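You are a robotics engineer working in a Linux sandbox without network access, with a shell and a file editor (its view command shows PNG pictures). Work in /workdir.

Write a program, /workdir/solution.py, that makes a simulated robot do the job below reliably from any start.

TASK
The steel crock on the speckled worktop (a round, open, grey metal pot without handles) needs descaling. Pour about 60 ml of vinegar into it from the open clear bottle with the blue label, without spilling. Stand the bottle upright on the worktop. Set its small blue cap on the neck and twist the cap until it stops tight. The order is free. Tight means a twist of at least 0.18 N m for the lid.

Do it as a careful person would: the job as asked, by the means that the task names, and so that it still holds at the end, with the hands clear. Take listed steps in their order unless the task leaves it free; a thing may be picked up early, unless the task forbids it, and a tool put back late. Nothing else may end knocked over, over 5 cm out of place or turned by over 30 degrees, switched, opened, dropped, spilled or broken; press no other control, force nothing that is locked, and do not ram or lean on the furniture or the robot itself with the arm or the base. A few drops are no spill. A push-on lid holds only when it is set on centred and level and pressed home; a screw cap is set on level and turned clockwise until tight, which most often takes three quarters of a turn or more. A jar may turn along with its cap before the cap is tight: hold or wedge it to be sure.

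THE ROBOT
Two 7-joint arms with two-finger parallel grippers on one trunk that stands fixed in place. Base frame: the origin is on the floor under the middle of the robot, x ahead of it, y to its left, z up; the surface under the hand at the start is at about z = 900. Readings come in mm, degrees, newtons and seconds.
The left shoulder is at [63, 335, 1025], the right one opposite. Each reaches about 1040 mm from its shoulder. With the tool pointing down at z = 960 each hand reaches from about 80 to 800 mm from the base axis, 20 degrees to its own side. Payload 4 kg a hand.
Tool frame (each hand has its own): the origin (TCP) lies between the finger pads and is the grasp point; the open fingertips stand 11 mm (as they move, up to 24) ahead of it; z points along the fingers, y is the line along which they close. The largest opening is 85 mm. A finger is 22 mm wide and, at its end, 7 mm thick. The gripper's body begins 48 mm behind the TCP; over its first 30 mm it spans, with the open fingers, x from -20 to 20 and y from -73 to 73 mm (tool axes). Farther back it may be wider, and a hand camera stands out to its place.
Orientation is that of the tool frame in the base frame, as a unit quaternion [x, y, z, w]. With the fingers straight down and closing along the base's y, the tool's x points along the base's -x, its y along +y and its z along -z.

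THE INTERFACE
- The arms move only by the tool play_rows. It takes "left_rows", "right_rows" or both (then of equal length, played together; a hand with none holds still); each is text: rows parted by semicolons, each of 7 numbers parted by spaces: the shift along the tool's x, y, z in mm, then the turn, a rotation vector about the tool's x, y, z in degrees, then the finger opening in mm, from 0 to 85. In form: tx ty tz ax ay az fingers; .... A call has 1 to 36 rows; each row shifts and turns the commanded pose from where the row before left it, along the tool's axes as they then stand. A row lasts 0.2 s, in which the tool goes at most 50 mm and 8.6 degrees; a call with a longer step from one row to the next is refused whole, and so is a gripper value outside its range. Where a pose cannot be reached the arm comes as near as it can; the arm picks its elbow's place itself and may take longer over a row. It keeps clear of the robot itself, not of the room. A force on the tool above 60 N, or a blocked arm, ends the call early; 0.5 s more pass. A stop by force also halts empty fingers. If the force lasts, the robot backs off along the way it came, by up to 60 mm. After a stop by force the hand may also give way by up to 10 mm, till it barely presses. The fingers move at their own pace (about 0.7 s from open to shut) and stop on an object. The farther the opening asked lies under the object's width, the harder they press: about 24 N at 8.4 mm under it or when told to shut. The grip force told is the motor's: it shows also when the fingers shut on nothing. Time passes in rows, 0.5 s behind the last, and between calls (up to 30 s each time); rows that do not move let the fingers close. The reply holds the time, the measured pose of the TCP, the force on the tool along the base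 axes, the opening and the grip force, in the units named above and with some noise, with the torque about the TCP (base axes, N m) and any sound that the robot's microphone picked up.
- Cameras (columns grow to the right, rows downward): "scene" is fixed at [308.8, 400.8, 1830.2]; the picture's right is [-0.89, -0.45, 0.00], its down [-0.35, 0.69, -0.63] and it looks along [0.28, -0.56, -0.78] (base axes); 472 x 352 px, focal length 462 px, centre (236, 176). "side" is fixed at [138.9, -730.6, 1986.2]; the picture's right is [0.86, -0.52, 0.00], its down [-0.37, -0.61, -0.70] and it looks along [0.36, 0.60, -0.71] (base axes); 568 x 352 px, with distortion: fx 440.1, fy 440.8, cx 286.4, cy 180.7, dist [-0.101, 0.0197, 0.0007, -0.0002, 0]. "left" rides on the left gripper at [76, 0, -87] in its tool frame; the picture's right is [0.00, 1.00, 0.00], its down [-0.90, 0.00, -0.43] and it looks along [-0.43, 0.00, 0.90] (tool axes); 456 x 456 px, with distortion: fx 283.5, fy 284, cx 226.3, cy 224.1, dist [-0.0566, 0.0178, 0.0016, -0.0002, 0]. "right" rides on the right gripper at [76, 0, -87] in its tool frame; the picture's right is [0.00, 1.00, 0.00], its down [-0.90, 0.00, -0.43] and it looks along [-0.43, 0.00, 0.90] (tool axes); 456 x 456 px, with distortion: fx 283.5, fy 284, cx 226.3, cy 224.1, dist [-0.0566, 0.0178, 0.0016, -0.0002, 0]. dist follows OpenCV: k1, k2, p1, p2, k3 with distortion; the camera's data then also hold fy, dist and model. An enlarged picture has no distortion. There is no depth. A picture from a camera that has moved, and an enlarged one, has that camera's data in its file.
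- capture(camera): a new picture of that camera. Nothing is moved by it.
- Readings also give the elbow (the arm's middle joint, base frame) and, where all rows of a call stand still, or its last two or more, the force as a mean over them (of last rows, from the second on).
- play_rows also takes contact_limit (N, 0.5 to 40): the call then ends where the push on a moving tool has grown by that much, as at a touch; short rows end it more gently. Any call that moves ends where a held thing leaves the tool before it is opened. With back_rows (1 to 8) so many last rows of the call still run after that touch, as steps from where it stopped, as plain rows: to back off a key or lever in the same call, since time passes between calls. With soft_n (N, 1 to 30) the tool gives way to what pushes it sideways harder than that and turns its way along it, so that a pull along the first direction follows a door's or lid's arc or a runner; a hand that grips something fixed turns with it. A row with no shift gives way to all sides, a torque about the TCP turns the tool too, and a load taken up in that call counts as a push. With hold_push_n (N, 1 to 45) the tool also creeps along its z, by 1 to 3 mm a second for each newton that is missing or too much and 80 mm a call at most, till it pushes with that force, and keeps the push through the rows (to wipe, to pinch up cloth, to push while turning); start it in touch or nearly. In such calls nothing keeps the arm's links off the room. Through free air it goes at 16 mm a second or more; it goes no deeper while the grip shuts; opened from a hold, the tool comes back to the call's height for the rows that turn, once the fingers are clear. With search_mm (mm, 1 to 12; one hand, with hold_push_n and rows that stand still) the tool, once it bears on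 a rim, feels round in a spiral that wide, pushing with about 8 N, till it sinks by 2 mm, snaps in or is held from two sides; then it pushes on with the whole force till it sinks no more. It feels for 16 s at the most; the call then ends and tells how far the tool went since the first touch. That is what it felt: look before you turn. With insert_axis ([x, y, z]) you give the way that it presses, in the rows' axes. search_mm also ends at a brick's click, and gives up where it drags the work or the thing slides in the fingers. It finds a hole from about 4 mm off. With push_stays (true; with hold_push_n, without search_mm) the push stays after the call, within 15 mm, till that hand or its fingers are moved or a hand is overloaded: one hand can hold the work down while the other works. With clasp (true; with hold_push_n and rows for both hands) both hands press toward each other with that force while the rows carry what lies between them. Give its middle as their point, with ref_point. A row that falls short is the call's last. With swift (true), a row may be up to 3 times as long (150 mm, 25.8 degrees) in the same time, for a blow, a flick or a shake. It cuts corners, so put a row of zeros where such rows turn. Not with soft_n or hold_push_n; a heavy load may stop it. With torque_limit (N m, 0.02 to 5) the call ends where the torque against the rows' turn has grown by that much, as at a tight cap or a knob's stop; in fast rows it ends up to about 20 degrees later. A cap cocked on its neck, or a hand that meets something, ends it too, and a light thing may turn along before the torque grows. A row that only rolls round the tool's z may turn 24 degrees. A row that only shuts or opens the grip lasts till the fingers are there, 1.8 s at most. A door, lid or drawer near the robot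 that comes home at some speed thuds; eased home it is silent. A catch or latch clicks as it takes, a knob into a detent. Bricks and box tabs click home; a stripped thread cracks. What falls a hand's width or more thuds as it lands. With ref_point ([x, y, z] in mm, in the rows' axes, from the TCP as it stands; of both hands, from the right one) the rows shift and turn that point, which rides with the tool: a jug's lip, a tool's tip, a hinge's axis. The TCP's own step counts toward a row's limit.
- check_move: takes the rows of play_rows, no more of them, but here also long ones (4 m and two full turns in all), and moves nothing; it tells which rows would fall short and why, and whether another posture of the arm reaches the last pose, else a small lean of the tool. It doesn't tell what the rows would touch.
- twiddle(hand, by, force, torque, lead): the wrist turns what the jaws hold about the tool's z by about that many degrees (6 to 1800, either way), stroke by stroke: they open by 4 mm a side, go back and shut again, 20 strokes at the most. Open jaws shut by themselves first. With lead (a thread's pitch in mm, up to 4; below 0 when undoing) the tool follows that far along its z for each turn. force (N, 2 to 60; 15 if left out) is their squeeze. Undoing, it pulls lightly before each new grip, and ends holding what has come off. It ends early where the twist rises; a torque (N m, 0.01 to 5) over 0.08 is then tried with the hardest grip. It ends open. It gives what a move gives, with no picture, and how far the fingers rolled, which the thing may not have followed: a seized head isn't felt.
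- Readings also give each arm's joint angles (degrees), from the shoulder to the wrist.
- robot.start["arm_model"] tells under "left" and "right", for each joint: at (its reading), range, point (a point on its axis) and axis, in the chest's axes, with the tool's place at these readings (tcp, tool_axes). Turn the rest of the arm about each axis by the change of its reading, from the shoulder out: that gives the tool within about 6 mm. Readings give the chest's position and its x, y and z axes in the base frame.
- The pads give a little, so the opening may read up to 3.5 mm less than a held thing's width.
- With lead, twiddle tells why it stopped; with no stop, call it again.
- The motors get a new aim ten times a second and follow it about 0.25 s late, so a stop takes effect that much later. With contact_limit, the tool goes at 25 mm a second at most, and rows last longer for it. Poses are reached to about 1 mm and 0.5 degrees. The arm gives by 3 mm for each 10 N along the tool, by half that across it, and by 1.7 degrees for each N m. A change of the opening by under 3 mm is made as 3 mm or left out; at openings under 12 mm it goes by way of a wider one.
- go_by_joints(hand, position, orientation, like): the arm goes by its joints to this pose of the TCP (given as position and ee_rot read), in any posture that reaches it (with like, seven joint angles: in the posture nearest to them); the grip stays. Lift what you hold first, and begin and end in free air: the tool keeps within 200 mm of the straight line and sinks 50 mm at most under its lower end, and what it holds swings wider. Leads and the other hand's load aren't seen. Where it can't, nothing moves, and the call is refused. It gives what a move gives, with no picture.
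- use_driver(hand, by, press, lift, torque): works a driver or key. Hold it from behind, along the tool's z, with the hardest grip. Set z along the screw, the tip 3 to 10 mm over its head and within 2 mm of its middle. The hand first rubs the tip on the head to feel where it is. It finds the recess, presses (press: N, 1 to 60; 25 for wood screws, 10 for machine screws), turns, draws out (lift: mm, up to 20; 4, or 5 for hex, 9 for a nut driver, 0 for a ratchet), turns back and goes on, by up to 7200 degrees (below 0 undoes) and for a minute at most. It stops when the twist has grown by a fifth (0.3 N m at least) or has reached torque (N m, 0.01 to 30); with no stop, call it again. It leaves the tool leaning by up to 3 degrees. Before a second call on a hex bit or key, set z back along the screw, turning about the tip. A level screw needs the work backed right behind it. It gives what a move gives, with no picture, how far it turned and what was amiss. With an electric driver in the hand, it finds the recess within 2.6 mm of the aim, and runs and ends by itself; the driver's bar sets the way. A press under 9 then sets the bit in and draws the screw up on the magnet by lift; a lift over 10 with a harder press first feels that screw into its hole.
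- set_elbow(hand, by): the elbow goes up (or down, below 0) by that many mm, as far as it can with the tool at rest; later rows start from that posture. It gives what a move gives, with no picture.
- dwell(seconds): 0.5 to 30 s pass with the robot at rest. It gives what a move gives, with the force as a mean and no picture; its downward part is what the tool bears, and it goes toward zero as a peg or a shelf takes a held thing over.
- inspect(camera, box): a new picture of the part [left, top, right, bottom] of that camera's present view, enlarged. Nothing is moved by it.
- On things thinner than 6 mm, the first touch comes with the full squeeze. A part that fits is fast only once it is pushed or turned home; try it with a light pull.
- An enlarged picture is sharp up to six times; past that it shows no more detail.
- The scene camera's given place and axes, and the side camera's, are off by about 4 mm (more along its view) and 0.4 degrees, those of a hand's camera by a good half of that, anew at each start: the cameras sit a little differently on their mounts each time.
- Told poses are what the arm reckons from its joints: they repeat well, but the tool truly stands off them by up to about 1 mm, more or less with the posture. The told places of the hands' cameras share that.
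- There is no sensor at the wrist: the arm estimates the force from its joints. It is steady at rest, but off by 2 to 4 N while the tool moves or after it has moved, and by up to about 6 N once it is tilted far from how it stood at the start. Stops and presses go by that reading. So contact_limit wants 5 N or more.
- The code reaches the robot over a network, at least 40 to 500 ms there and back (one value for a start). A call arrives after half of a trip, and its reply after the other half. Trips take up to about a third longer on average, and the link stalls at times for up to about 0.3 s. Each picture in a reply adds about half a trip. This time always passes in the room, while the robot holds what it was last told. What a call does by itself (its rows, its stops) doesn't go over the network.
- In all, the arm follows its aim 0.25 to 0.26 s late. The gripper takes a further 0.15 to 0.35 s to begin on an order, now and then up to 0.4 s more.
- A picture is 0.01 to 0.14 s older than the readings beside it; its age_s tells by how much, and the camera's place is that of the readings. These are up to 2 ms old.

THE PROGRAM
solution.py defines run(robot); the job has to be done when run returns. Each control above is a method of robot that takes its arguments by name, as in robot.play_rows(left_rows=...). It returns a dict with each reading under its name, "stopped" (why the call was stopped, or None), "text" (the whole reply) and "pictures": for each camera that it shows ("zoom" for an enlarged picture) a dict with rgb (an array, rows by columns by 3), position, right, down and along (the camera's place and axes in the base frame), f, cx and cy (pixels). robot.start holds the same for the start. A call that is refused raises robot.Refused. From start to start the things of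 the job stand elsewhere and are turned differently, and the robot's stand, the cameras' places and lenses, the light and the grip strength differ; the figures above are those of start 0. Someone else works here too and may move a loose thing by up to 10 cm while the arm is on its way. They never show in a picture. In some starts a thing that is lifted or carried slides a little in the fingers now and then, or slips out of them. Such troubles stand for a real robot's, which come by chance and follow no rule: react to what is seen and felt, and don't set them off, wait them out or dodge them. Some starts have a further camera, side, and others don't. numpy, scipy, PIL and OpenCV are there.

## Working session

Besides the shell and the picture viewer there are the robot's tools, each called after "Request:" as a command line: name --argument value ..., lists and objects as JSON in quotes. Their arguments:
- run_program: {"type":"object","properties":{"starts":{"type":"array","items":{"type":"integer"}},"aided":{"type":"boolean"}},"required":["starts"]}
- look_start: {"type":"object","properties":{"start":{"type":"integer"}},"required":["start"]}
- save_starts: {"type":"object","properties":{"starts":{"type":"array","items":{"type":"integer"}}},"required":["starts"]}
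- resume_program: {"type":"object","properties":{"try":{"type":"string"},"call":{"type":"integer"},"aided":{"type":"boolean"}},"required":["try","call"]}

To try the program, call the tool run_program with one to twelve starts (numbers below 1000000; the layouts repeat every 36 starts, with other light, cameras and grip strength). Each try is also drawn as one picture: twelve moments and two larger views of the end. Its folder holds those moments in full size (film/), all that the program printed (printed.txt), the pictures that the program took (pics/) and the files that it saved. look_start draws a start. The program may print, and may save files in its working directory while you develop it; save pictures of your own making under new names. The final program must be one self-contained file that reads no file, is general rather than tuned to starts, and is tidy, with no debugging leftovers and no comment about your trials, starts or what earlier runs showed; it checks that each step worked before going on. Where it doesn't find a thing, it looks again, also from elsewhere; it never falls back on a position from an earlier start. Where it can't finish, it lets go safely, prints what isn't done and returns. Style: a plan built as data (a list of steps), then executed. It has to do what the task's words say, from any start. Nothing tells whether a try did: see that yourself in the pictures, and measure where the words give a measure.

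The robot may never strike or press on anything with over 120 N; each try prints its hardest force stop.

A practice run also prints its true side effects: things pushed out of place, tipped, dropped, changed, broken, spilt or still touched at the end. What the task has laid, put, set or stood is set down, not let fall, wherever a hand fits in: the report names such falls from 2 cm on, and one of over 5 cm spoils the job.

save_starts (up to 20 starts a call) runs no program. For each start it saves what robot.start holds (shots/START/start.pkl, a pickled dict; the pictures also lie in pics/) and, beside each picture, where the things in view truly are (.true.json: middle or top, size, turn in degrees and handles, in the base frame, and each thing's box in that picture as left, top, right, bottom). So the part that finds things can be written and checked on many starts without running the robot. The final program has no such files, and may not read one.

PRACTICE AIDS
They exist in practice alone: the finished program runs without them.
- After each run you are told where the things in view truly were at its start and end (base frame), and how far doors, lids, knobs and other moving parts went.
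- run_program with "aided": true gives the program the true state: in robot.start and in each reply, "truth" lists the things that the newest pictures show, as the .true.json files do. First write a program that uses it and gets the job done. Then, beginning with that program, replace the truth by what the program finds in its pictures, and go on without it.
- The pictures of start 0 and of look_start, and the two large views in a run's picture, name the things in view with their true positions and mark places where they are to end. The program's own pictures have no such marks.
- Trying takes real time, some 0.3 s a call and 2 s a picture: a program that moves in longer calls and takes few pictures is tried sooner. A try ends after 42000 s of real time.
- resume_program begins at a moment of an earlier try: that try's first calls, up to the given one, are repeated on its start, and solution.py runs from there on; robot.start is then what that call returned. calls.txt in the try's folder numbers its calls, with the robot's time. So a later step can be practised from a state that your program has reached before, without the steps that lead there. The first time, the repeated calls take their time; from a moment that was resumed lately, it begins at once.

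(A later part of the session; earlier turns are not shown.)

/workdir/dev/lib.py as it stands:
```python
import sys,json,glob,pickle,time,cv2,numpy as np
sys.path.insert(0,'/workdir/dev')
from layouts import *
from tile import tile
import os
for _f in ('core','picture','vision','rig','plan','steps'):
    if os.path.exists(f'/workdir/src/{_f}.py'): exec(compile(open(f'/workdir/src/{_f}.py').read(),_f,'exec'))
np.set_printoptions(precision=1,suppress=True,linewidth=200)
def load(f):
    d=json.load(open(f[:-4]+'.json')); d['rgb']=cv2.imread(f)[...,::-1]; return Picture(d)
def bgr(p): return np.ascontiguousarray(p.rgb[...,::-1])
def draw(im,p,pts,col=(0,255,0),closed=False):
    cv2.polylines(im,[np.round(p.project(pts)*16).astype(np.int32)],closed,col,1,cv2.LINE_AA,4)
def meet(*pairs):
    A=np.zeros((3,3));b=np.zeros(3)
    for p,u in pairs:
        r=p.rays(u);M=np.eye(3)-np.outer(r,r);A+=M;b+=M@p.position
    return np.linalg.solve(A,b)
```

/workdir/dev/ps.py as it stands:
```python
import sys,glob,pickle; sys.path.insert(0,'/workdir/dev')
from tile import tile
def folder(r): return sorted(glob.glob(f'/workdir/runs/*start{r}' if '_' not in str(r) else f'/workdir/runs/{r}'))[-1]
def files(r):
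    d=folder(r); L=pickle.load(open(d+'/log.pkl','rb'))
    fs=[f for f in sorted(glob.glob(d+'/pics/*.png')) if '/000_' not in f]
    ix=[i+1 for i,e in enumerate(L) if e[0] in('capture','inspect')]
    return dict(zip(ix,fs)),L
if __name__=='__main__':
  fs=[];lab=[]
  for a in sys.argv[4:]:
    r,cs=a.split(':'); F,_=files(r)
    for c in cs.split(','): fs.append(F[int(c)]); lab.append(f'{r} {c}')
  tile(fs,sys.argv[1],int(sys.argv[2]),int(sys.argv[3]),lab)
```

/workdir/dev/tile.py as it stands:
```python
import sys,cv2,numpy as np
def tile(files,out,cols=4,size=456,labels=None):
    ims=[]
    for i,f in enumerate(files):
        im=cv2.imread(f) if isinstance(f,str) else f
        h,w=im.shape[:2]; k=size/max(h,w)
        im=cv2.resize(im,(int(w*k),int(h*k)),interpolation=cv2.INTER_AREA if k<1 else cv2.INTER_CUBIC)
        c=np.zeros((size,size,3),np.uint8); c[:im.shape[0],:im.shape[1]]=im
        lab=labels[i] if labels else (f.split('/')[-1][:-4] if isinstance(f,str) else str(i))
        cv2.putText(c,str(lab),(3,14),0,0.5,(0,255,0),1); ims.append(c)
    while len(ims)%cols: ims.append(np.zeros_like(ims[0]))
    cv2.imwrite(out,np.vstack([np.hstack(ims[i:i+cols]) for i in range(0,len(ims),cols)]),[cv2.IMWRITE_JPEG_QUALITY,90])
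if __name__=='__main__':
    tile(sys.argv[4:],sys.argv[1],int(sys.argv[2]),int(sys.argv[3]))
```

```bash
cd /workdir && cat src/core.py
```

```text
"""Pour 60 ml of vinegar into the steel crock, stand the bottle up and screw its cap on.

One hand (the holder) takes the bottle from the side, reads the level with its camera and tilts
the bottle to the angle at which 60 ml less stay in it. The other hand (the helper) watches the
crock, then fetches the cap and twists it on while the holder steadies the bottle.
Lengths are in mm, angles in degrees, places in the base frame.
"""
from collections import Counter, namedtuple
from functools import cached_property, partial

import cv2
import numpy as np
from scipy import ndimage, optimize
from scipy.spatial.transform import Rotation

# The things.
TOP = 900.0
BOTTLE_R, BOTTLE_H, MOUTH_R = 26.5, 186.0, 13.0
RING_R, RING_LOW, RING_HIGH = 15.5, 165.0, 168.5
LABEL_HIGH = 82.0
CAP_R, CAP_H = 15.3, 16.0
CROCK_R, CROCK_H = 58.0, 125.0
CLUTTER_H = 95.0
SIZE = {"bottle": (BOTTLE_R, BOTTLE_H), "crock": (CROCK_R, CROCK_H), "cap": (CAP_R, CAP_H)}

# The cap's lower edge over the worktop: on the bottle's rim, and sunk onto the thread.
CAP_ON_RIM, CAP_SEATED = BOTTLE_H, 175.0

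# The vinegar: ml in the upright bottle by level, and ml that stay in it by tilt.
WANTED_ML = 60.0
ML_BY_LEVEL = [8, 41, 114], [0, 66, 206]
TILT_BY_ML = [0, 2, 7, 14, 31, 41, 61, 98, 134, 168, 192, 206], [102, 100, 98.3, 96, 93.5, 92, 90, 87, 84, 81, 78, 75]

# The furniture, from the worktop's front edge and the sink's near edge.
WORKTOP_DEPTH = 596.0
CABINET_FROM, CABINET_Z = 285.0, 1465.0
TAP_FROM, TAP_SIDE, TAP_Z = 325.0, 210.0, 1270.0

# How the bottle and the cap are held and carried.
GRIP_PITCH, GRIP_HEIGHT = 10.0, 58.0
LOW_LIFT, HIGH_LIFT = 35.0, CROCK_H + 30
READY_ROLL, FULL_ROLL = 60.0, 106.0
OPEN, CAP_OPEN, CAP_LOOSE, SHUT = 85.0, 56.0, 44.0, 0.0
CAP_HOVER, STROKE = 45.0, 120.0
ALL_ROUND = np.arange(-180, 180, 30)
ROWS_A_CALL = 24

UP = np.array([0.0, 0.0, 1.0])
OTHER = {"left": "right", "right": "left"}
SIDE = {"left": 1.0, "right": -1.0}
CAMERA_AT = np.array([76.0, 0.0, -87.0])
CAMERA_TILT = 25.4


class Failed(Exception):
    """A step could not be done; `back` names the step to go on from, if not the usual one."""

    def __init__(self, why, back=None):
        super().__init__(why)
        self.back = back


# ---------------------------------------------------------------- geometry

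def unit(v):
    v = np.asarray(v, float)
    return v / np.linalg.norm(v, axis=-1, keepdims=True)


def heading(yaw):
    a = np.radians(yaw)
    return np.stack([np.cos(a), np.sin(a), np.zeros_like(a)], -1)


def bearing(v):
    return np.degrees(np.arctan2(v[..., 1], v[..., 0]))


def apart(a, b):
    """The level distance between places."""
    return np.hypot(a[..., 0] - b[..., 0], a[..., 1] - b[..., 1])


def at_height(xy, z):
    xy = np.asarray(xy, float)
    return np.stack(np.broadcast_arrays(xy[..., 0], xy[..., 1], z), -1)


def tool_axes(yaw, pitch, roll=0.0):
    """Fingers toward `yaw`, `pitch` below level; the camera is on top at a roll of 0."""
    pitch, roll = np.radians(pitch)[..., None], np.radians(roll)[..., None]
    z = heading(yaw) * np.cos(pitch) - UP * np.sin(pitch)
    top = heading(yaw) * np.sin(pitch) + UP * np.cos(pitch)
    x = top * np.cos(roll) + np.cross(z, top) * np.sin(roll)
    return np.stack(np.broadcast_arrays(x, np.cross(z, x), z), -1)


def turn_between(a, b):
    """The turn from axes a to axes b, as a rotation vector in a's own frame."""
    return Rotation.from_matrix(np.swapaxes(a, -1, -2) @ b).as_rotvec(degrees=True)


def between(p0, axes0, p1, axes1, t):
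    turn = Rotation.from_rotvec(turn_between(axes0, axes1) * t, degrees=True).as_matrix()
    return p0 + (p1 - p0) * t, axes0 @ turn


def steps_for(p0, axes0, p1, axes1, shift, turn):
    far = np.linalg.norm(p1 - p0, axis=-1).max() / shift
    round_ = np.linalg.norm(turn_between(axes0, axes1), axis=-1).max() / turn
    return int(max(1, np.ceil(far), np.ceil(round_)))


def looking(eye, target, roll):
    """The tool's pose with its camera at `eye` and the target in view, well clear of the fingers."""
    dip = np.degrees(np.arctan2(eye[..., 2] - target[..., 2], apart(eye, target)))
    axes = tool_axes(bearing(target - eye), dip + (15 - CAMERA_TILT) * np.cos(np.radians(roll)), roll)
    return eye - axes @ CAMERA_AT, axes


class Grip:
    """Where the bottle sits in the holder, and the holder's poses that follow from it."""
    AXIS = tool_axes(0.0, GRIP_PITCH).T @ UP

    def __init__(self, height=GRIP_HEIGHT):
        self.height = height

    def point(self, height):
        """A point on the bottle's axis, in the tool's frame."""
        return np.multiply.outer(height - self.height, self.AXIS)

    def balls(self):
        return self.point(np.array([27.0, 60, 92, 122, 148, 172])), np.array([27.0, 27, 27, 22, 16, 16])

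    def roll_for(self, tilt):
        lean = np.radians(GRIP_PITCH)
        return np.degrees(np.arccos((np.cos(np.radians(tilt)) - np.sin(lean) ** 2) / np.cos(lean) ** 2))

    def upright(self, xy, yaw, lift=0.0, back=0.0):
        """The pose with the bottle's foot `lift` above xy, or `back` from there."""
        return at_height(xy, TOP + lift + self.height) - heading(yaw) * back, tool_axes(yaw, GRIP_PITCH)

    def approach(self, xy, yaw):
        """The open hand's way to a standing bottle: high and far, near, before it, round it."""
        return [self.upright(xy, yaw, lift, back) for lift, back in ((165, 110), (95, 55), (0, 55), (0, 0))]

    def carry(self, p, axes, xy, yaw, lift):
        """The way from a pose to over xy, with the bottle's foot `lift` above the worktop."""
        return [self.upright(p, bearing(axes[..., 2]), lift), self.upright(xy, yaw, lift)]

    def beside(self, crock, yaw, side):
        """Where the bottle is upright before it is rolled toward the crock."""
        return crock + heading(yaw + 90.0 * side) * 155.0 + heading(yaw) * 15.0

    def pouring(self, crock, yaw, side, roll):
        """The pose, rolled to one side, with the lip over the crock's middle."""
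        axes = tool_axes(yaw, GRIP_PITCH, side * roll)
        axis = axes @ self.AXIS
        outward = unit(axis * [1, 1, 0])
        under = unit(axis * axis[..., 2:] - UP)
        tilt = np.degrees(np.arccos(axis[..., 2]))
        lip = at_height(crock, TOP + CROCK_H + np.interp(tilt, [60, 75, 90], [52, 34, 22]))
        lip = lip - outward * np.interp(tilt, [60, 80], [22, 9])[..., None]
        return lip - under * MOUTH_R - axes @ self.point(BOTTLE_H), axes


def pinching(foot, yaw, pitch=90.0):
    """The helper's pose round a level cap, with the fingertips just over its lower edge."""
    axes = tool_axes(yaw, pitch)
    return foot + UP * (9.5 + 11 * np.abs(np.cos(np.radians(pitch))))[..., None] - 15 * axes[..., 2], axes


def laying(spot, yaw, pitch):
    """The helper's pose with a cap that it has turned over just above the worktop."""
    axes = tool_axes(yaw, pitch)
    return at_height(spot, TOP + CAP_R) - 17 * axes[..., 2], axes


def over_ring(bottle, yaw, pitch):
    """The helper's pose from which the ring on the bottle's neck shows beside the held cap."""
    axes = tool_axes(yaw, pitch)
    return at_height(bottle, TOP + RING_HIGH) - axes @ [15.0, 0.0, 78.0], axes


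# ---------------------------------------------------------------- the arms and the room

def hand_balls(opening):
    """Balls that cover the gripper, its camera and the wrist's camera housing."""
    w = opening / 2
    balls = np.array([
        [0, 0, -135, 44], [0, 0, -92, 42], [-42, 0, -95, 20], [76, 0, -87, 22], [55, 0, -108, 16],
        [52, 25, -162, 28], [52, -25, -162, 28], [0, 46, -64, 24], [0, -46, -64, 24],
        [0, w + 14, -38, 18], [0, -w - 14, -38, 18], [0, w + 2, -12, 12], [0, -w - 2, -12, 12],
        [0, w + 2, 8, 11], [0, -w - 2, 8, 11]], float)
    return balls[:, :3], balls[:, 3]


class Arm:
    """Kinematics of one arm, for many postures at once."""
    LINKS = [(1, 3, 0.3, 50), (1, 3, 0.55, 50), (1, 3, 0.8, 52), (3, 5, 0.0, 68), (3, 5, 0.25, 50),
             (3, 5, 0.5, 48), (3, 5, 0.75, 50), (5, 6, 0.0, 60), (5, 6, 0.4, 46), (5, 6, 0.75, 44)]

    def __init__(self, start, name):
        model, chest = start["arm_model"][name], np.array(start["chest axes"]).T
        origin = np.array(start["chest position"])
        self.axis = unit(np.array(model["axis"]) @ chest.T)
        self.point = np.array(model["point"]) @ chest.T + origin
        self.zero = np.array(model["at"])
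        self.low, self.high = np.array(model["range"]).T
        self.tcp = chest @ model["tcp"] + origin
        self.axes = Rotation.from_matrix(chest @ np.array(model["tool_axes"]).T).as_matrix()
        self.cross = [np.cross(np.eye(3), a) for a in self.axis]
        self.random = np.random.default_rng(0)

    def forward(self, q):
        """The tool's place and axes, and each joint's axis and place."""
        angle = np.radians(np.atleast_2d(q) - self.zero)
        sin, cos = np.sin(angle)[..., None, None], np.cos(angle)[..., None, None]
        turn, shift = np.tile(np.eye(3), (len(angle), 1, 1)), np.zeros((len(angle), 3))
        axes, points = [], []
        for i, k in enumerate(self.cross):
            axes.append(turn @ self.axis[i])
            points.append(turn @ self.point[i] + shift)
            turn = turn @ (np.eye(3) + sin[:, i] * k + (1 - cos[:, i]) * (k @ k))
            shift = points[-1] - turn @ self.point[i]
        return turn @ self.tcp + shift, turn @ self.axes, np.stack(axes, 1), np.stack(points, 1)

    def follow(self, q, p, axes, rounds=2, free=(1,) * 7):
        """Least motion of the free joints from q to a pose, as the arm itself moves; and what is missing."""
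        for left in range(rounds, -1, -1):
            tcp, now, joint_axes, points = self.forward(q)
            twist = np.cross(now, axes, axis=-2).sum(-1) / 2
            away = np.einsum("...ij,...ij->...", now, axes) < 1
            twist[away] = unit(twist[away] + 1e-6)
            error = np.hstack([(p - tcp) / 300, twist])
            if not left:
                return q, np.linalg.norm(error, axis=1) * 300
            jac = np.concatenate([np.cross(joint_axes, tcp[:, None] - points) / 300, joint_axes], 2) * np.c_[list(free)]
            square = jac.transpose(0, 2, 1) @ jac + 1e-4 * np.eye(6)
            step = (jac @ np.linalg.solve(square, error[..., None]))[..., 0]
            q = q + np.degrees(step / np.maximum(1, 2 * np.abs(step).max(1, keepdims=True)))

    def slack(self, q):
        """Degrees to the nearest joint limit."""
        return np.minimum(q - self.low, self.high - q).min(-1)

    def seeds(self, count):
        """Varied postures with the elbow up, to start the search for a pose from."""
        low, high = [-80, 5, -80, 30, -170, -110, -170], [80, 60, 80, 130, 170, 110, 170]
        return self.random.uniform(low, high, (count, 7))

    def balls(self, q, opening, load=None):
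        """Centres and radii of balls that cover the arm, the hand and what it holds."""
        tcp, axes, _, points = self.forward(q)
        local, radii = hand_balls(opening)
        if load is not None:
            local, radii = np.vstack([local, load[0]]), np.r_[radii, load[1]]
        links = np.stack([points[:, a] * (1 - t) + points[:, b] * t for a, b, t, _ in self.LINKS], 1)
        centres = np.concatenate([links, tcp[:, None] + local @ axes.transpose(0, 2, 1)], 1)
        return centres, np.r_[[link[3] for link in self.LINKS], radii]


def box_gap(points, low, high):
    out = np.maximum(np.array(low) - points, points - np.array(high))
    return np.linalg.norm(np.maximum(out, 0), axis=-1) + np.minimum(out.max(-1), 0)


class Room:
    """What an arm has to keep clear of: furniture, upright cylinders and the other arm."""

    def __init__(self, front, sink, cylinders=(), balls=None, floor=TOP):
        far = 1e4
        self.front, self.sink, self.floor, self.cylinders, self.balls = front, sink, floor, list(cylinders), balls
        self.boxes = [([front + WORKTOP_DEPTH - 20, -far, 0], [far, far, far]),
                      ([front + CABINET_FROM, -far, CABINET_Z], [far, far, far]),
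                      ([front + TAP_FROM, sink + TAP_SIDE, 0], [far, sink + TAP_SIDE + 90, TAP_Z]),
                      ([-far, -far, 0], [-150, far, far]), ([-far, -55, 0], [15, 55, far]),
                      ([-far, -60, 1460], [45, 60, far])]

    def gap(self, centres, radii):
        """The least free space round each set of balls; less is needed over the bare top."""
        x, y, z = np.moveaxis(centres, -1, 0)
        gap = np.hypot(np.maximum(self.front - 40 - x, 0), np.maximum(z - self.floor, 0)) + 20
        for low, high in self.boxes:
            gap = np.minimum(gap, box_gap(centres, low, high))
        for cx, cy, radius, height in self.cylinders:
            out, above = np.hypot(x - cx, y - cy) - radius, z - TOP - height
            gap = np.minimum(gap, np.hypot(np.maximum(out, 0), np.maximum(above, 0)) + 8)
        if self.balls is not None:
            others, sizes = self.balls
            square = (centres ** 2).sum(-1)[..., None] - 2 * centres @ others.T + (others ** 2).sum(-1)
            gap = np.minimum(gap, (np.sqrt(np.maximum(square, 0)) - sizes).min(-1) - 15)
        return (gap - radii).min(-1)


def safety(arm, q, room, opening, load=None):
    """1 and more is ample room and joint range, 0 is none."""
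    centres, radii = arm.balls(q, opening, load)
    outer = slice(7, None)
    own = np.linalg.norm(centres[:, outer, None] - centres[:, None, :2], axis=-1).min(-1) - 50
    base = np.hypot(np.linalg.norm(centres[:, outer, :2] - arm.point[0, :2], axis=-1),
                    np.maximum(centres[:, outer, 2] - arm.point[1, 2], 0)) - 60
    gap = np.minimum(room.gap(centres, radii), (np.minimum(own, base) - radii[outer]).min(-1))
    reach = apart(centres[:, outer], arm.point[0]).max(-1)
    return np.min([(gap - 10) / 15, (arm.slack(q) - 2) / 10, (950 - reach) / 60], 0)


class Routes:
    """Many candidate routes of one arm, grown together and thinned out as they go."""

    def __init__(self, arm, q):
        self.arm, self.q = arm, np.atleast_2d(np.array(q, float))
        self.p, self.axes = arm.forward(self.q)[:2]
        self.safe, self.cost = np.full(len(self.q), 1.5), np.zeros(len(self.q))
        self.notes = {"trace": np.zeros((len(self.q), 0, 7))}

    def __len__(self):
        return len(self.q)

    def __getitem__(self, name):
        return self.notes[name]

    def keep(self, index):
        self.q, self.p, self.axes = self.q[index], self.p[index], self.axes[index]
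        self.safe, self.cost = self.safe[index], self.cost[index]
        self.notes = {name: value[index] for name, value in self.notes.items()}
        return self

    def fork(self, **choices):
        """Branch every route over all combinations of these choices."""
        for name, values in choices.items():
            values, count = np.array(values, float), len(self)
            self.keep(np.repeat(np.arange(count), len(values)))
            self.notes[name] = values[np.tile(np.arange(len(values)), count)]
        return self

    def worth(self):
        return np.minimum(self.safe, 1) + 0.2 * np.minimum(self.safe, 1.5) - self.cost

    def best(self, count):
        return self.keep(np.argsort(-self.worth())[:count])

    def clear_of(self, room, opening, load, missing):
        """Keep the routes that have reached their pose and stand free in this room."""
        now = np.where(missing < 2, safety(self.arm, self.q, room, opening, load), -1)
        self.safe, self.cost = np.minimum(self.safe, now), self.cost + np.maximum(1.5 - now, 0) / 50
        return self.keep(self.safe > 0)

    def traced(self):
        self.notes["trace"] = np.concatenate([self["trace"], self.q[:, None]], 1)
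        return self

    def jump(self, p, axes, room, opening=OPEN):
        """Begin at these poses, each route keeping the swivel of its upper arm."""
        if not len(self):
            return self
        p, axes = np.broadcast_to(p, self.p.shape), np.broadcast_to(axes, self.axes.shape)
        q, missing = self.arm.follow(self.q, p, axes, 20, free=(1, 1, 0, 1, 1, 1, 1))
        self.q, self.p, self.axes = (q + 180) % 360 - 180, p, axes
        self.notes["posture"] = self.q
        elbow = self.arm.forward(self.q)[3][:, 3]
        self.cost = self.cost + np.maximum(1330 - elbow[:, 2], 0) / 1500 + (self.q[:, 1] < 0) * 0.2
        return self.clear_of(room, opening, None, missing).traced()

    def go(self, goals, room, opening=OPEN, load=None):
        """Go on along straight lines through the goals."""
        self.notes["to"] = np.stack([np.broadcast_to(p, self.p.shape) for p, _ in goals], 1)
        self.notes["to_axes"] = np.stack([np.broadcast_to(axes, self.axes.shape) for _, axes in goals], 1)
        for leg in range(len(goals)):
            left = steps_for(self.p, self.axes, self["to"][:, leg], self["to_axes"][:, leg], 30, 9) if len(self) else 0
            while left and len(self):
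                self.p, self.axes = between(self.p, self.axes, self["to"][:, leg], self["to_axes"][:, leg], 1 / left)
                q, missing = self.arm.follow(self.q, self.p, self.axes)
                self.cost = self.cost + np.abs(q - self.q).max(1) / 2500
                self.q, left = q, left - 1
                self.clear_of(room, opening, load, missing)
            self.traced()
        return self

    def winner(self):
        """The best route's notes, or None."""
        if not len(self):
            return None
        best = np.argmax(self.worth())
        return {"safe": self.safe[best], "worth": self.worth()[best], **{name: value[best] for name, value in self.notes.items()}}


def joint_path(arm, q0, q1, room, opening, attempt=0):
    """Postures from q0 to q1, straight in the joints or by way of one more posture."""
    rng = arm.random
    vias = (q0 + q1) / 2 + np.vstack([np.zeros(7), rng.normal(0, 1, (600, 7)) * rng.uniform(10, 50, (600, 1))])
    t = np.linspace(0, 1, 13)[:, None, None]
    paths = np.concatenate([q0 + (vias - q0) * t, (vias + (q1 - vias) * t)[1:]])
    ends = safety(arm, np.array([q0, q1]), room, opening).min()
    safe = safety(arm, paths[1:-1].reshape(-1, 7), room, opening).reshape(-1, len(vias)).min(0)
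    length = np.linalg.norm(vias - q0, axis=1) + np.linalg.norm(vias - q1, axis=1)
    best = np.argmax(np.minimum(safe, 1.2) - np.abs(length - length[0] - 40 * attempt) / 200)
    if safe[best] < min(0.2, ends - 0.1):
        return None
    hops = []
    for a, b in [(q0, q1)] if best == 0 else [(q0, vias[best]), (vias[best], q1)]:
        count = int(np.ceil(np.abs(b - a).max() / 50))
        hops += [a + (b - a) * (i + 1) / count for i in range(count)]
    return hops
```

```bash
cd /workdir && cat src/picture.py src/vision.py; cat dev/wrap.py dev/dry.py dev/wet.py dev/rep.sh
```

```text
# ---------------------------------------------------------------- pictures

def blur(image, sigma):
    return cv2.GaussianBlur(image, (0, 0), sigma)


class Picture:
    """One picture, with the camera that took it and the balls that cover the arms in it."""

    def __init__(self, data, balls=()):
        self.data, self.balls = data, list(balls)
        self.rgb = np.ascontiguousarray(data["rgb"])
        self.position = np.array(data["position"], float)
        self.axes = np.array([data["right"], data["down"], data["along"]], float)
        self.focal = np.array([data["f"], data.get("fy", data["f"])], float)
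        self.centre = np.array([data["cx"], data["cy"]], float)
        self.dist = np.array(data.get("dist", np.zeros(5)), float)
        self.size = np.array(self.rgb.shape[1::-1])

    def hiding(self, balls):
        """The same picture, with what lies behind further balls left out."""
        return Picture(self.data, self.balls + balls)

    def distort(self, flat):
        k1, k2, p1, p2, k3 = self.dist
        x, y = flat[..., 0], flat[..., 1]
        r2 = np.minimum(x * x + y * y, 2.0)
        grown = 1 + r2 * (k1 + r2 * (k2 + r2 * k3))
        return np.stack([x * grown + 2 * p1 * x * y + p2 * (r2 + 2 * x * x),
                         y * grown + p1 * (r2 + 2 * y * y) + 2 * p2 * x * y], -1)

    def project(self, points):
        local = (np.asarray(points, float) - self.position) @ self.axes.T
        return self.centre + self.focal * self.distort(local[..., :2] / np.maximum(local[..., 2:], 1e-3))

    def rays(self, pixels):
        seen = (np.asarray(pixels, float) - self.centre) / self.focal
        flat = seen.copy()
        for _ in range(8):
            flat += seen - self.distort(flat)
        return unit(np.concatenate([flat, np.ones_like(flat[..., :1])], -1) @ self.axes)

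    def pixel_size(self, points):
        return np.linalg.norm(points - self.position, axis=-1) / self.focal[0]

    def sample(self, channel, points):
        """A channel's values where these points show; NaN outside the picture."""
        pixels = np.moveaxis(self.project(points), -1, 0)[::-1]
        return ndimage.map_coordinates(channel, pixels, order=1, cval=np.nan)

    @cached_property
    def colour(self):
        return np.log(blur(self.rgb.astype(np.float32), 0.7) + 12)

    @cached_property
    def light(self):
        return self.colour[..., :2].mean(-1)

    @cached_property
    def blue(self):
        return self.colour[..., 2] - self.colour[..., 0]

    @cached_property
    def speckle(self):
        """Contrast in all directions at once: near 1 on the worktop, near 0 on plain things."""
        down, right = np.gradient(np.log(np.exp(self.light) + 50))
        a, b, c = (blur(v, 1.5) for v in (right * right, down * down, right * down))
        least = np.sqrt(np.maximum((a + b) / 2 - np.hypot((a - b) / 2, c), 0))
        return np.minimum(least / np.percentile(least, 80), 1)

    @cached_property
    def unhidden(self):
        """1 where no arm is in the way, else 0."""
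        rays = self.rays(np.dstack(np.meshgrid(*(np.arange(2, n, 4) for n in self.size))))
        free = np.ones(rays.shape[:2], bool)
        for centres, radii in self.balls:
            to = centres - self.position
            square = (to ** 2).sum(-1) - radii ** 2
            free &= (rays @ to[square > 0].T < np.sqrt(square[square > 0])).all(-1)
        return cv2.resize(free.astype(np.float32), tuple(self.size))


def grid(centre, reach, step):
    """Points on a grid round a centre, out to `reach` along each of the three axes."""
    lines = [np.arange(-int(r / step), int(r / step) + 1) * step for r in reach]
    return centre + np.stack(np.meshgrid(*lines, indexing="ij"), -1).reshape(-1, 3)


def round_about(picture, feet, angles, radius, height):
    """Points round upright axes, at angles that count from the side facing the camera."""
    toward = bearing(picture.position - feet)[:, None] + angles
    return feet[:, None] + heading(toward) * radius + np.multiply.outer(height, UP)


def contrast(picture, channel, inner, outer, scale):
    """For each pair of points, 1 if the channel is clearly higher at the inner one."""
    step = np.tanh((picture.sample(channel, inner) - picture.sample(channel, outer)) / scale)
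    return np.nan_to_num(step * picture.sample(picture.unhidden, inner))


def cap_score(picture, feet, margin):
    """How much of the outline of a blue cap shows at each of these places."""
    angles = np.arange(-172.5, 180, 15)
    near = np.abs(angles) < 90

    def outline(grown):
        return round_about(picture, feet, angles, CAP_R + grown, np.where(near, -grown, CAP_H + grown))

    inner = outline(-margin)
    blue = np.sort(np.nan_to_num(picture.sample(picture.blue, inner), nan=-1))[:, -5]
    return contrast(picture, picture.blue, inner, outline(margin), 0.4).mean(-1) * np.clip(0.6 + 3 * blue, 0.2, 1)


def bottle_score(picture, feet, margin):
    """How much of the blue ring on a bottle's neck shows at each of these places."""
    angles = np.arange(-105, 106, 15)

    def ring(grown, height):
        return round_about(picture, feet, angles, RING_R + grown, height)

    inset = min(margin, 1.5)
    outer_side = contrast(picture, picture.blue, ring(-inset / 2, RING_LOW + inset), ring(margin, RING_LOW - margin), 0.4)
    inner_side = contrast(picture, picture.blue, ring(0, RING_HIGH - 1), ring(-2.5 - margin, RING_HIGH + margin), 0.4)
    body = round_about(picture, feet, np.tile([-90, 0, 90], 3), 14, np.repeat([25, 50, 75], 3))
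    beside = round_about(picture, feet, np.tile([-90, 90], 3), 45, np.repeat([25, 50, 75], 2))
    label = picture.sample(picture.blue, body).mean(-1) - picture.sample(picture.blue, beside).mean(-1)
    return (2 * outer_side + inner_side).mean(-1) / 3 * np.clip(np.nan_to_num(0.6 + 2.5 * label, nan=0.9), 0.5, 1)


def capped_score(picture, feet, margin):
    """How much of a cap on a bottle's neck, with the ring under it, shows at each of these places."""
    return (cap_score(picture, feet, margin) + bottle_score(picture, feet - UP * CAP_SEATED, margin)) / 2


def crock_score(picture, feet, margin):
    """How much of a crock's bright rim, with plain steel on both sides, shows at each of these places."""
    angles = np.arange(-172.5, 180, 15)
    near = np.abs(angles) < 90

    def rim(grown, lower=0.0):
        return round_about(picture, feet, angles, CROCK_R - 1.5 + grown, CROCK_H - lower)

    gap = 2 + 2 * margin
    shine = np.max([contrast(picture, picture.light, rim(off), rim(-gap), 0.4) for off in (-margin / 2, 0, margin / 2)], 0)
    line = np.minimum(shine, np.where(near, contrast(picture, picture.light, rim(0), rim(1, gap + 2), 0.4), 1))
    plain = np.concatenate([rim(-25), rim(0, 45)[:, near]], 1)
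    rough = np.nan_to_num(picture.sample(picture.speckle, plain), nan=0.5)
    weight = np.nan_to_num(picture.sample(picture.unhidden, plain), nan=1) + 0.1
    showing = np.maximum(np.nan_to_num(picture.sample(picture.unhidden, rim(0)), nan=1).mean(-1), 0.5)
    return (shine + line).mean(-1) / 2 / showing * np.clip(1.5 - 1.5 * np.average(rough, -1, weight), 0, 1)


SCORE = {"bottle": bottle_score, "crock": crock_score, "cap": cap_score}


def fit(picture, name, foot, reach, step, score=None):
    """The best place for a thing near a guess, and its score."""
    finest = float(picture.pixel_size(foot + UP * SIZE[name][1]))
    while True:
        feet = grid(foot, reach, step)
        scores = (score or SCORE[name])(picture, feet, max(step * 0.7, 1.5 * finest, 0.8))
        foot = feet[np.argmax(scores)]
        if step < max(finest, 0.3):
            return foot, scores.max()
        reach, step = np.minimum(reach, 1.5 * step), step / 2


def guesses(picture, name, centre, reach, count=3):
    """The likeliest places of a thing on the worktop, best first."""
    feet = grid(at_height(centre, TOP), (*reach, 0), 4)
    feet = feet[np.isfinite(picture.sample(picture.light, feet + UP * SIZE[name][1]))]
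    scores, found = SCORE[name](picture, feet, 3.0), []
    while len(found) < 2 * count and len(feet):
        best = feet[np.argmax(scores)]
        found.append(fit(picture, name, best, (6, 6, 0), 2))
        others = apart(feet, best) > 25
        feet, scores = feet[others], scores[others]
    return sorted(found, key=lambda guess: -guess[1])[:count]


def round_cap(picture, feet, axis, angles, radius, along):
    """Points round caps on this axis; `along` counts from the middle toward the end that shows."""
    middles = feet + UP * (CAP_H / 2 if axis[2] else CAP_R)
    view = picture.position - middles
    axis = np.outer(np.copysign(1, view @ axis), axis)
    across = unit(np.cross(axis, view) + 1e-6)
    local = heading(angles) * radius + np.multiply.outer(along, UP)
    return middles[:, None] + local @ np.stack([np.cross(across, axis), across, axis], 1)


def fallen_score(picture, feet, margin, axis):
    """How much of the outline of a cap on this axis, and of the edge of its end, shows at each of these places."""
    angles = np.r_[np.arange(-170, 180, 20), [-90, 90] * 3]
    along = np.r_[np.where(np.abs(angles[:18]) < 90, -1, 1), np.repeat([-0.6, 0, 0.6], 2)]
    inner, outer = (round_cap(picture, feet, axis, angles, CAP_R + off, along * (CAP_H / 2 + off)) for off in (-margin, margin))
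    on_end = round_cap(picture, feet, axis, np.arange(-60, 61, 15), CAP_R - 4, CAP_H / 2)
    on_wall = round_cap(picture, feet, axis, np.arange(-60, 61, 15), CAP_R, CAP_H / 2 - 3)
    edge = np.abs(contrast(picture, picture.light, on_end, on_wall, 0.25).mean(-1))
    return contrast(picture, picture.blue, inner, outer, 0.4).mean(-1) * (0.85 + 0.15 * edge)


def closed_score(picture, foot, axis):
    """Above 0 if a cap's closed top points along this axis: that end is plain, the other dark inside a bright rim."""
    radii, angles = np.arange(2, CAP_R, 0.5), np.arange(-175, 180, 10)
    end = [round_cap(picture, foot[None], axis, angles, radius, CAP_H / 2 + 1)[0] for radius in radii]
    shade = np.nan_to_num(picture.sample(picture.colour[..., 2], end))
    rim = (shade[radii > 13].max(0) - shade[np.abs(radii - 11) < 1.5].mean(0))[np.abs(np.abs(angles) - 90) < 40]
    hollow = np.ptp(np.percentile(shade[radii < 11], [10, 90])) + np.median(rim)
    return max(0.5 - hollow, -0.5) * (unit(picture.position - foot) @ axis)


CAP_AXES = np.array([UP, *heading(np.arange(0, 180, 10))])


def fallen_cap(picture, guess):
    """For each of CAP_AXES: the best place for a cap on that axis, its score, and its closed_score."""
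    feet, scores = zip(*(fit(picture, "cap", guess, (14, 14, 0), 3.5, partial(fallen_score, axis=axis)) for axis in CAP_AXES))
    return feet, np.array(scores), np.array([closed_score(picture, *lie) for lie in zip(feet, CAP_AXES)])


class Worktop:
    """The worktop's front edge, the sink's near edge, what is bare and what else stands there."""
    STEP, BLEED = 5.0, 12.0
    X, Y = np.arange(150, 1000, STEP), np.arange(-800, 700, STEP)

    def __init__(self, pictures):
        self.pictures = pictures
        self.cells = at_height(np.dstack(np.meshgrid(self.X, self.Y, indexing="ij")), TOP)
        speckle = self.speckle(self.cells)
        with_top = (self.Y > -350) & (self.Y < 100)
        self.front = self.edge(self.X, np.ma.median(np.ma.masked_invalid(speckle[:, with_top]), 1), 220, 450, 8) + self.BLEED
        basin = (self.X > self.front + 220) & (self.X < self.front + 480)
        self.sink = self.edge(self.Y, -np.ma.median(np.ma.masked_invalid(speckle[basin]), 0), 50, 550, 16) - self.BLEED
        x, y = self.cells[..., 0], self.cells[..., 1]
        top = (x > self.front) & (x < self.front + WORKTOP_DEPTH - 40) & (y < self.sink)
        plain = ndimage.binary_opening(top & (speckle < 0.5), iterations=2)
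        self.free = ndimage.distance_transform_edt(top & ~plain & np.isfinite(speckle)) * self.STEP
        self.clutter = self.cylinders(plain)

    def speckle(self, points):
        """The most speckle that any picture shows behind these points; NaN where none shows them."""
        seen = [np.where(p.sample(p.unhidden, points) > 0.9, p.sample(blur(p.speckle, 3), points), np.nan)
                for p in self.pictures]
        return np.fmax.reduce(seen)

    @staticmethod
    def edge(line, profile, low, high, width):
        """Where a profile steps up most."""
        profile = np.interp(line, line[~np.ma.getmaskarray(profile)], profile.compressed())
        step = np.convolve(profile, np.r_[np.ones(width), -np.ones(width)], "same")
        return float(line[np.argmax(np.where((line > low) & (line < high), step, -np.inf))])

    def cylinders(self, plain):
        """Upright cylinders (x, y, radius, height) that cover the plain patches, handles included."""
        depth, found = ndimage.distance_transform_edt(plain) * self.STEP, []
        while depth.max() > 18:
            radius, middle = depth.max(), self.cells.reshape(-1, 3)[np.argmax(depth)]
            found.append((middle[0], middle[1], 0.75 * radius + 50, CLUTTER_H))
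            depth[np.linalg.norm(self.cells - middle, axis=-1) < radius + 25] = 0
        return found

    def room_at(self, xy):
        """How far the worktop is bare round these places."""
        index = (np.asarray(xy) - [self.X[0], self.Y[0]]) / self.STEP
        return ndimage.map_coordinates(self.free, index.T, order=1)


def label_shift(picture, foot):
    """How far above its due place the top edge of the held bottle's label shows."""
    shifts = np.arange(-45, 25, 0.5)
    feet = foot + np.multiply.outer(shifts, UP)
    score = 0
    for angles, edge in (np.arange(-70, 71, 5), LABEL_HIGH), (np.arange(115, 246, 5), LABEL_HIGH - 2):
        under, over = (round_about(picture, feet, angles, BOTTLE_R, edge + off) for off in (-1.5, 1.5))
        blue = np.nan_to_num(np.clip(picture.sample(picture.blue, under) * 3 + 1.5, 0, 1))
        score = score + (contrast(picture, picture.blue, under, over, 0.3) * blue).mean(-1)
    return shifts[np.argmax(score)], score.max()


LEVELS = np.arange(18.0, 116.0, 0.5)


def level_scores(picture, foot):
    """For each of LEVELS, how much the bottle's far wall looks like the vinegar's surface there.

    The vinegar hides what is behind it: under its edge there is no speckle and no label.
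    """
    wall = round_about(picture, foot + np.multiply.outer(LEVELS, UP), np.arange(140.0, 221), BOTTLE_R - 2.5, 0.0)
    red, green, blue = (picture.sample(picture.colour[..., i], wall) for i in range(3))
    looks = np.nan_to_num(np.stack([3 * (red - green), blue - green, 0.7 * green]))
    change = np.linalg.norm((looks[..., 4:] - looks[..., :-4])[[0, 2]], axis=0)
    busy = np.log(change.mean(1) + 0.2 * np.nan_to_num(blue - red > -0.15).mean(1) + 0.02)
    edge = np.tanh(np.linalg.norm(ndimage.gaussian_filter(looks, (0, 2.5, 2), order=(0, 1, 0)), axis=0) * 25).mean(1)
    scores = np.zeros(len(LEVELS))
    for i, level in enumerate(LEVELS):
        under, over = busy[(LEVELS > 27) & (LEVELS < level - 2)], busy[(LEVELS > level) & (LEVELS < level + 15)]
        if len(under) > 3 and len(over) > 10:
            scores[i] = max(over.mean() - (under.mean() + under[-20:].mean()) / 2, 0) * edge[i]
    return scores


def find_surface(scores):
    """The lowest level that shows about as clearly as any, and its score."""
    lowest = LEVELS[np.argmax(scores >= 0.6 * scores.max())]
    scores = np.where(LEVELS < lowest + 8, scores, 0)
    return LEVELS[np.argmax(scores)], scores.max()


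# ======== dev wrapper ========
import pickle, time, traceback
np.set_printoptions(precision=1, suppress=True, linewidth=200)
NAMES = {"bottle": "condiment bottle", "crock": "steel crock", "cap": "lid"}
_run = run
def run(robot):
    T, log, pics, out = {}, [], [], open('diag.txt', 'w')
    def say(*a): print(len(log), *a, file=out, flush=True)
    def note(r):
        for t in r.get('truth') or []:
            if t['name'] in T and t['name'] in ('steel crock', 'mug') and np.linalg.norm(np.subtract(t['centre'], T[t['name']]['centre'])) > 4: say('TRUE MOVE', t['name'], T[t['name']]['centre'], t['centre'])
            T[t['name']] = t
    def true(name):
        t = T.get(NAMES[name]); return np.array(t['centre'], float) - UP * {'bottle': 93, 'crock': 62, 'cap': 9}[name] if t else np.full(3, np.nan)
    note(robot.start)
    call = Rig.call
    def logged(self, name, **k):
        t0 = time.time()
        try: r = call(self, name, **k)
        except Failed as e: say('REFUSED', np.array(k.get('like', 0)), str(e)[:150]); raise
        log.append((name, k, {a: b for a, b in r.items() if a != 'pictures'}, time.time() - t0)); note(r)
        for a in r:
            if 'first touch' in a: say('since touch', r[a])
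        if r.get('stopped'): say('stop:', k.get('contact_limit'), r['stopped'][:70], r['left_ft_force'], r['right_ft_force'], 'bottle', true('bottle'), T.get(NAMES['bottle'], {}).get('tilt'))
        for a in r:
            if 'out of reach' in a: say('SHORT', str(r[a])[:100])
        return r
    Rig.call = logged
    def spy(owner, name, show):
        f = getattr(owner, name) if owner else globals()[name]
        def g(*a, **k):
            r = f(*a, **k); s = show(r, *a, **k)
            if s: say(name, *s)
            return r
        setattr(owner, name, g) if owner else globals().__setitem__(name, g)
    spy(Scene, 'sight', lambda r, s, hand, name, p=None: (hand, name, r, (s.place[name] - true(name))[:2] if name in s.place else ''))
    spy(None, 'guesses', lambda r, p, name, c, reach, n: reach[0] < 50 and (name, ['%.2f' % g[1] for g in r]))
    spy(Scene, 'judge_cap', lambda r, s, p, g: ((r[0] - true('cap'))[:2], '%.2f' % r[1], s.cap_top, '%.0f' % bearing(s.cap_top), len(s.cap_views), 'true', T.get('lid', {}).get('yaw'), T.get('lid', {}).get('tilt')))
    spy(Job, 'turn_cap_over', lambda r, j: [{k: np.round(j.cap_route[k], 1).tolist() for k in ('yaw', 'pitch', 'swivel', 'tip', 'spot', 'safe')}])
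    spy(Scene, 'look_from', lambda r, s, hand, side, *a: not r and (hand, side, 'NO VIEW'))
    spy(Worktop, '__init__', lambda r, w, p: (w.front, w.sink, np.array(w.clutter).round().tolist(), 'true', T.get('right kitchen unit worktop', {}).get('top'), T.get('mug', {}).get('centre')))
    spy(None, 'label_shift', lambda r, p, foot: ('%.1f %.2f' % r, 'true', true('bottle') - foot, 'tilt', T.get(NAMES['bottle'], {}).get('tilt')))
    spy(None, 'level_scores', lambda r, p, foot: (LEVELS[r.argmax()], '%.2f' % r.max()))
    spy(None, 'find_surface', lambda r, s: ('%.1f %.2f' % r, 'ml %.0f' % np.interp(r[0], *ML_BY_LEVEL)))
    spy(Job, 'choose_hand', lambda r, j, plan: (r[0], 'safe %.2f' % r[1]['safe'], r[1].get('grasp_yaw'), r[1].get('yaw'), r[1].get('side'), r[1].get('lift')))
    spy(Job, 'set_down', lambda r, j, route: (route['spot'], route['yaw'], route['lift'], 'tcp', j.rig.pose(j.holder)[0]))
    spy(Job, 'cap_in_hand', lambda r, j: (r[0], 'off', r[1], 'true off', true('cap') - r[0]))
    spy(Job, 'cap_on_neck', lambda r, j, hand, s: (r[0] - true('cap'), '%.2f' % r[1]))
    spy(Job, 'find_cap_axis', lambda r, j: (r - true('cap'), true('cap') - true('bottle')))
    spy(Job, 'stroke', lambda r, j, *a: ('%.0f' % r[0], r[1], 'w', j.rig.width(j.helper), 'F', j.rig.now[j.helper + '_ft_force']))
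    _fit = fit
    def fit_spy(p, name, foot, reach, step, *a):
        r = _fit(p, name, foot, reach, step, *a)
        if reach[0] > 6: say('fit', name, r[0] - true(name), '%.2f' % r[1])
        return r
    globals()['fit'] = fit_spy
    for i, step in enumerate(PLAN):
        def do(job, step=step):
            say('==', step.name, 't', job.rig.now['t'], 'real %.0f' % (time.time() - began))
            try: step.do(job)
            except Failed as e: say('FAILED', e); raise
            if step.name == 'take the cap': say({k: job.cap_route[k] for k in ('yaw', 'pitch', 'neck_yaw', 'safe')})
        PLAN[i] = step._replace(do=do)
    if DRY:
        TILT_BY_ML[1][:] = [72] * 12
        surface = find_surface
        globals()['find_surface'] = lambda s: (surface(s)[0], 99)
    began = time.time()
    try: _run(robot)
    except Exception: say(traceback.format_exc()); raise
    finally:
        say('end', {n: (true(n), T.get(NAMES[n], {}).get('tilt')) for n in NAMES}, 'real %.0f' % (time.time() - began))
        pickle.dump(log, open('log.pkl', 'wb'))
DRY = True
DRY = False
#!/bin/sh
# short report of a run batch: dev/rep.sh 019
for d in /workdir/runs/$1_start*; do echo -n "${d##*start}: "; grep -E "crock False|since touch|find_surface|stroke|NO VIEW|SHORT|TRUE MOVE|FAILED|REFUSED|Error|^[0-9]+ end" $d/diag.txt | sed -E "s/sight (left|right) crock False.*/Cmiss/; s/^[0-9]+ stroke ([-0-9]+) (.).*/\1\2/; s/^[0-9]+ find_surface/lv/; s/^[0-9]+ since touch/seat/; s/REFUSED.*/REF/; s/^[0-9]+ end.*real/real/; s/  +/ /g" | cut -c1-100 | tr '\n' ';'; echo; done
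```

```bash
cd /workdir && ls runs | tail -30; cat runs/022_start3914/diag.txt | cut -c1-200 | head -90; python3 dev/ps.py v/x.png 3 400 3914:39,41,57
```

```text
020_start3501
020_start3538
020_start3575
020_start3613
020_start3651
020_start3690
021_start3735
021_start3774
021_start3813
021_start3850
021_start3856
021_start3914
021_start3955
021_start3967
021_start4005
021_start4044
021_start4087
021_start4125
022_start3735
022_start3774
022_start3813
022_start3850
022_start3856
022_start3914
022_start3955
022_start3967
022_start4005
022_start4044
022_start4087
022_start4125
0 == free the hands t 0.0 real 0
0 == find the things t 0.0 real 0
2 guesses bottle ['0.26']
3 guesses bottle ['0.15']
3 sight left bottle False 
4 guesses crock ['0.37']
5 guesses crock ['0.20']
5 sight left crock False 
6 guesses cap ['0.24']
7 guesses cap ['0.26']
7 sight left cap False 
9 guesses bottle ['0.68']
9 sight right bottle True [0.8 0.8]
10 guesses crock ['0.19']
11 guesses crock ['0.12']
11 sight right crock False 
12 guesses cap ['0.99']
12 sight right cap True [1.5 1.8]
17 guesses crock ['0.27']
17 sight right crock False 
21 guesses crock ['0.76']
21 sight left crock True [-5.5 -5. ]
29 __init__ 277.0 273.0 [[750.0, -515.0, 114.0, 95.0], [540.0, -800.0, 110.0, 95.0], [430.0, -800.0, 99.0, 95.0], [375.0, -435.0, 71.0, 95.0], [620.0, -730.0, 65.0, 95.0]] true [580.0, -518.0, 900.0] 
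29 == turn the cap the right way up t 36.2 real 166
29 == take the bottle t 36.2 real 166
29 choose_hand left safe 1.50 -120.0 None None None
39 guesses bottle ['0.36']
41 guesses bottle ['0.36']
42 guesses bottle ['0.24']
42 sight left bottle False [0.8 0.8]
42 FAILED the bottle is not where it was
42 == free the hands t 61.0 real 288
42 == find the things t 61.0 real 288
47 guesses bottle ['0.83']
47 sight left bottle True [-0.5 -9.2]
47 == turn the cap the right way up t 69.1 real 332
47 == take the bottle t 69.1 real 332
47 choose_hand left safe 1.50 -120.0 None None None
57 guesses bottle ['0.36']
59 guesses bottle ['0.36']
60 guesses bottle ['0.23']
60 sight left bottle False [-0.5 -9.2]
60 FAILED the bottle is not where it was
60 == free the hands t 94.8 real 456
60 == find the things t 94.8 real 456
64 guesses bottle ['0.84']
64 sight left bottle True [-0.5 -9. ]
64 == turn the cap the right way up t 102.2 real 493
64 == take the bottle t 102.2 real 493
64 choose_hand left safe 1.50 -120.0 None None None
69 guesses bottle ['0.37']
71 guesses bottle ['0.23']
72 guesses bottle ['0.37']
72 sight left bottle False [-0.5 -9. ]
72 FAILED the bottle is not where it was
72 == free the hands t 112.0 real 544
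72 == find the things t 112.0 real 544
76 guesses bottle ['0.84']
76 sight left bottle True [-0.5 -9.2]
76 == turn the cap the right way up t 119.3 real 571
76 == take the bottle t 119.3 real 571
76 choose_hand left safe 1.50 -120.0 None None None
84 guesses bottle ['0.36']
86 guesses bottle ['0.37']
87 guesses bottle ['0.23']
87 sight left bottle False [-0.5 -9.2]
87 FAILED the bottle is not where it was
87 == free the hands t 138.4 real 649
87 == find the things t 138.4 real 649
91 guesses bottle ['0.78']
91 sight left bottle True [-2.5 -7.5]
91 == turn the cap the right way up t 144.4 real 672
91 == take the bottle t 144.4 real 672
91 choose_hand left safe 1.50 -120.0 None None None
96 guesses bottle ['0.21']
98 guesses bottle ['0.25']
99 guesses bottle ['0.38']
99 sight left bottle False [-2.5 -7.5]
99 FAILED the bottle is not where it was
99 == free the hands t 153.0 real 703
99 == find the things t 153.0 real 703
103 guesses bottle ['0.83']
103 sight left bottle True [-1.2 -9.5]
103 == turn the cap the right way up t 160.5 real 726
103 == take the bottle t 160.5 real 726
103 choose_hand left safe 1.50 -120.0 None None None
105 FAILED there is no free way to the bottle
105 == free the hands t 164.1 real 736
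105 == find the things t 164.1 real 736
105 == turn the cap the right way up t 164.1 real 736
```

View /workdir/v/x.png

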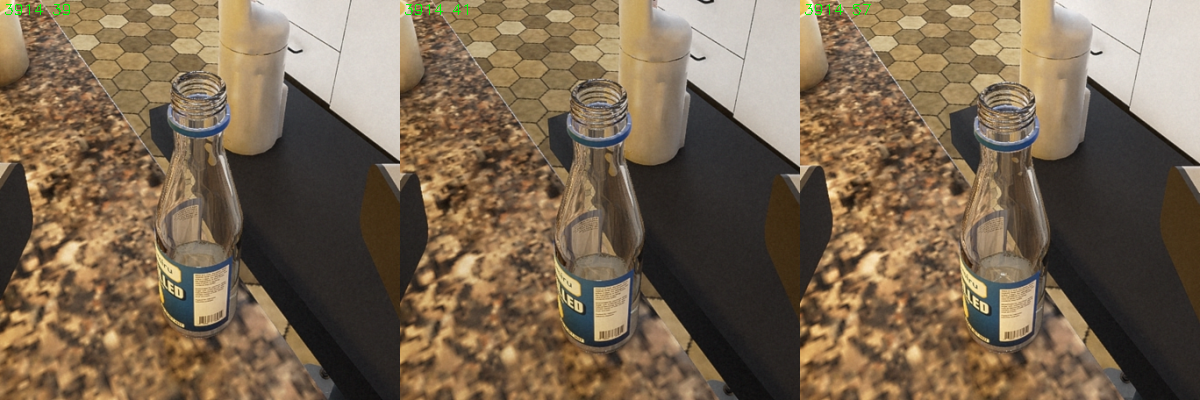

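```bash
cd /workdir && cat dev/ps.py; cat dev/pk.py | head -60; ls runs/022_start3914 runs/022_start3914/pics | head -30; ls dev
```

```text
import sys,glob,pickle; sys.path.insert(0,'/workdir/dev')
from tile import tile
def folder(r): return sorted(glob.glob(f'/workdir/runs/*start{r}' if '_' not in str(r) else f'/workdir/runs/{r}'))[-1]
def files(r):
    d=folder(r); L=pickle.load(open(d+'/log.pkl','rb'))
    fs=[f for f in sorted(glob.glob(d+'/pics/*.png')) if '/000_' not in f]
    ix=[i+1 for i,e in enumerate(L) if e[0] in('capture','inspect')]
    return dict(zip(ix,fs)),L
if __name__=='__main__':
  fs=[];lab=[]
  for a in sys.argv[4:]:
    r,cs=a.split(':'); F,_=files(r)
    for c in cs.split(','): fs.append(F[int(c)]); lab.append(f'{r} {c}')
  tile(fs,sys.argv[1],int(sys.argv[2]),int(sys.argv[3]),lab)
from lib import *
_arms={h:Arm(start(0),h) for h in SIDE}
def balls_of(now,arms=_arms):
    out=[]
    for h in SIDE:
        c,r=arms[h].balls(np.array(now[h+'_joint angles']),now[h+'_width']); out.append((c[0],r))
    return out
def pk(run):
    out=[]
    for d in pickle.load(open(f'/workdir/{run}/pics.pkl','rb')):
        p=Picture.__new__(Picture); p.__dict__.update(d['pic']); p.balls=balls_of(d['now']); d['p']=p; out.append(d)
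    return out
def shots(s):
    st=start(s); arms={h:Arm(st,h) for h in SIDE}
    return {c:Picture(d,balls_of(st,arms)) for c,d in st['pictures'].items()}
RUNS=sorted(os.path.dirname(f)[9:] for f in glob.glob('/workdir/runs/015_*/pics.pkl'))
def sheet(ims,out,cols,size=None,labels=None):
    size=size or 456
    ims=[cv2.resize(i,(size,int(size*i.shape[0]/i.shape[1])),interpolation=cv2.INTER_AREA if size<i.shape[1] else cv2.INTER_CUBIC) for i in ims]
    H=max(i.shape[0] for i in ims); rows=-(-len(ims)//cols)
    S=np.zeros((rows*H,cols*size,3),np.uint8)
    for k,i in enumerate(ims):
        if i.ndim==2: i=np.dstack([i]*3)
        i=i.copy()
        if labels: cv2.putText(i,str(labels[k]),(4,14),0,0.45,(0,0,255),1,cv2.LINE_AA)
        S[k//cols*H:k//cols*H+i.shape[0],k%cols*size:(k%cols+1)*size]=i
    cv2.imwrite(out,S)
def g8(a,lo=0,hi=1): return np.clip((np.nan_to_num(a)-lo)/(hi-lo)*255,0,255).astype(np.uint8)
def circle(c,r,n=90): return c+heading(np.linspace(0,360,n))*r
if __name__=='__main__':
    tags=sys.argv[4:]; ims=[];lab=[]
    for r in RUNS:
        for d in pk(r):
            if d['tag'] in tags: ims.append(bgr(d['p'])); lab.append(f"{r[14:]} {d['tag']} {d['cam']}")
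    sheet(ims,sys.argv[1],int(sys.argv[2]),int(sys.argv[3]),lab); print(len(ims))
runs/022_start3914:
calls.txt
diag.txt
film
film.png
log.pkl
pics
printed.txt
solution.py

runs/022_start3914/pics:
000_left.json
000_left.png
000_right.json
000_right.png
000_scene.json
000_scene.png
000_side.json
000_side.png
001_left.json
001_left.png
002_zoom.json
002_zoom.png
003_zoom.json
003_zoom.png
004_zoom.json
004_zoom.png
005_zoom.json
005_zoom.png
006_zoom.json
base.py
c1.py
c2.py
c3.py
c4.py
c5.py
c6.py
dry.py
e1.py
e2.py
e3.py
e4.py
e5.py
e6.py
e7.py
e8.py
ed.py
kin.py
layouts.py
lib.py
mock.py
mock2.py
pk.py
ps.py
rep.sh
showlog.py
slips.py
slips2.py
t1.py
t2.py
t3.py
t4.py
t5.py
t6.py
t7.py
tile.py
trouble.py
v1.py
v10.py
v2.py
v3.py
v4.py
v5.py
v6.py
v7.py
v8.py
v9.py
w1.py
w2.py
w3.py
w4.py
w5.py
w6.py
w7.py
w8.py
w9.py
wet.py
wrap.py
x1.py
```

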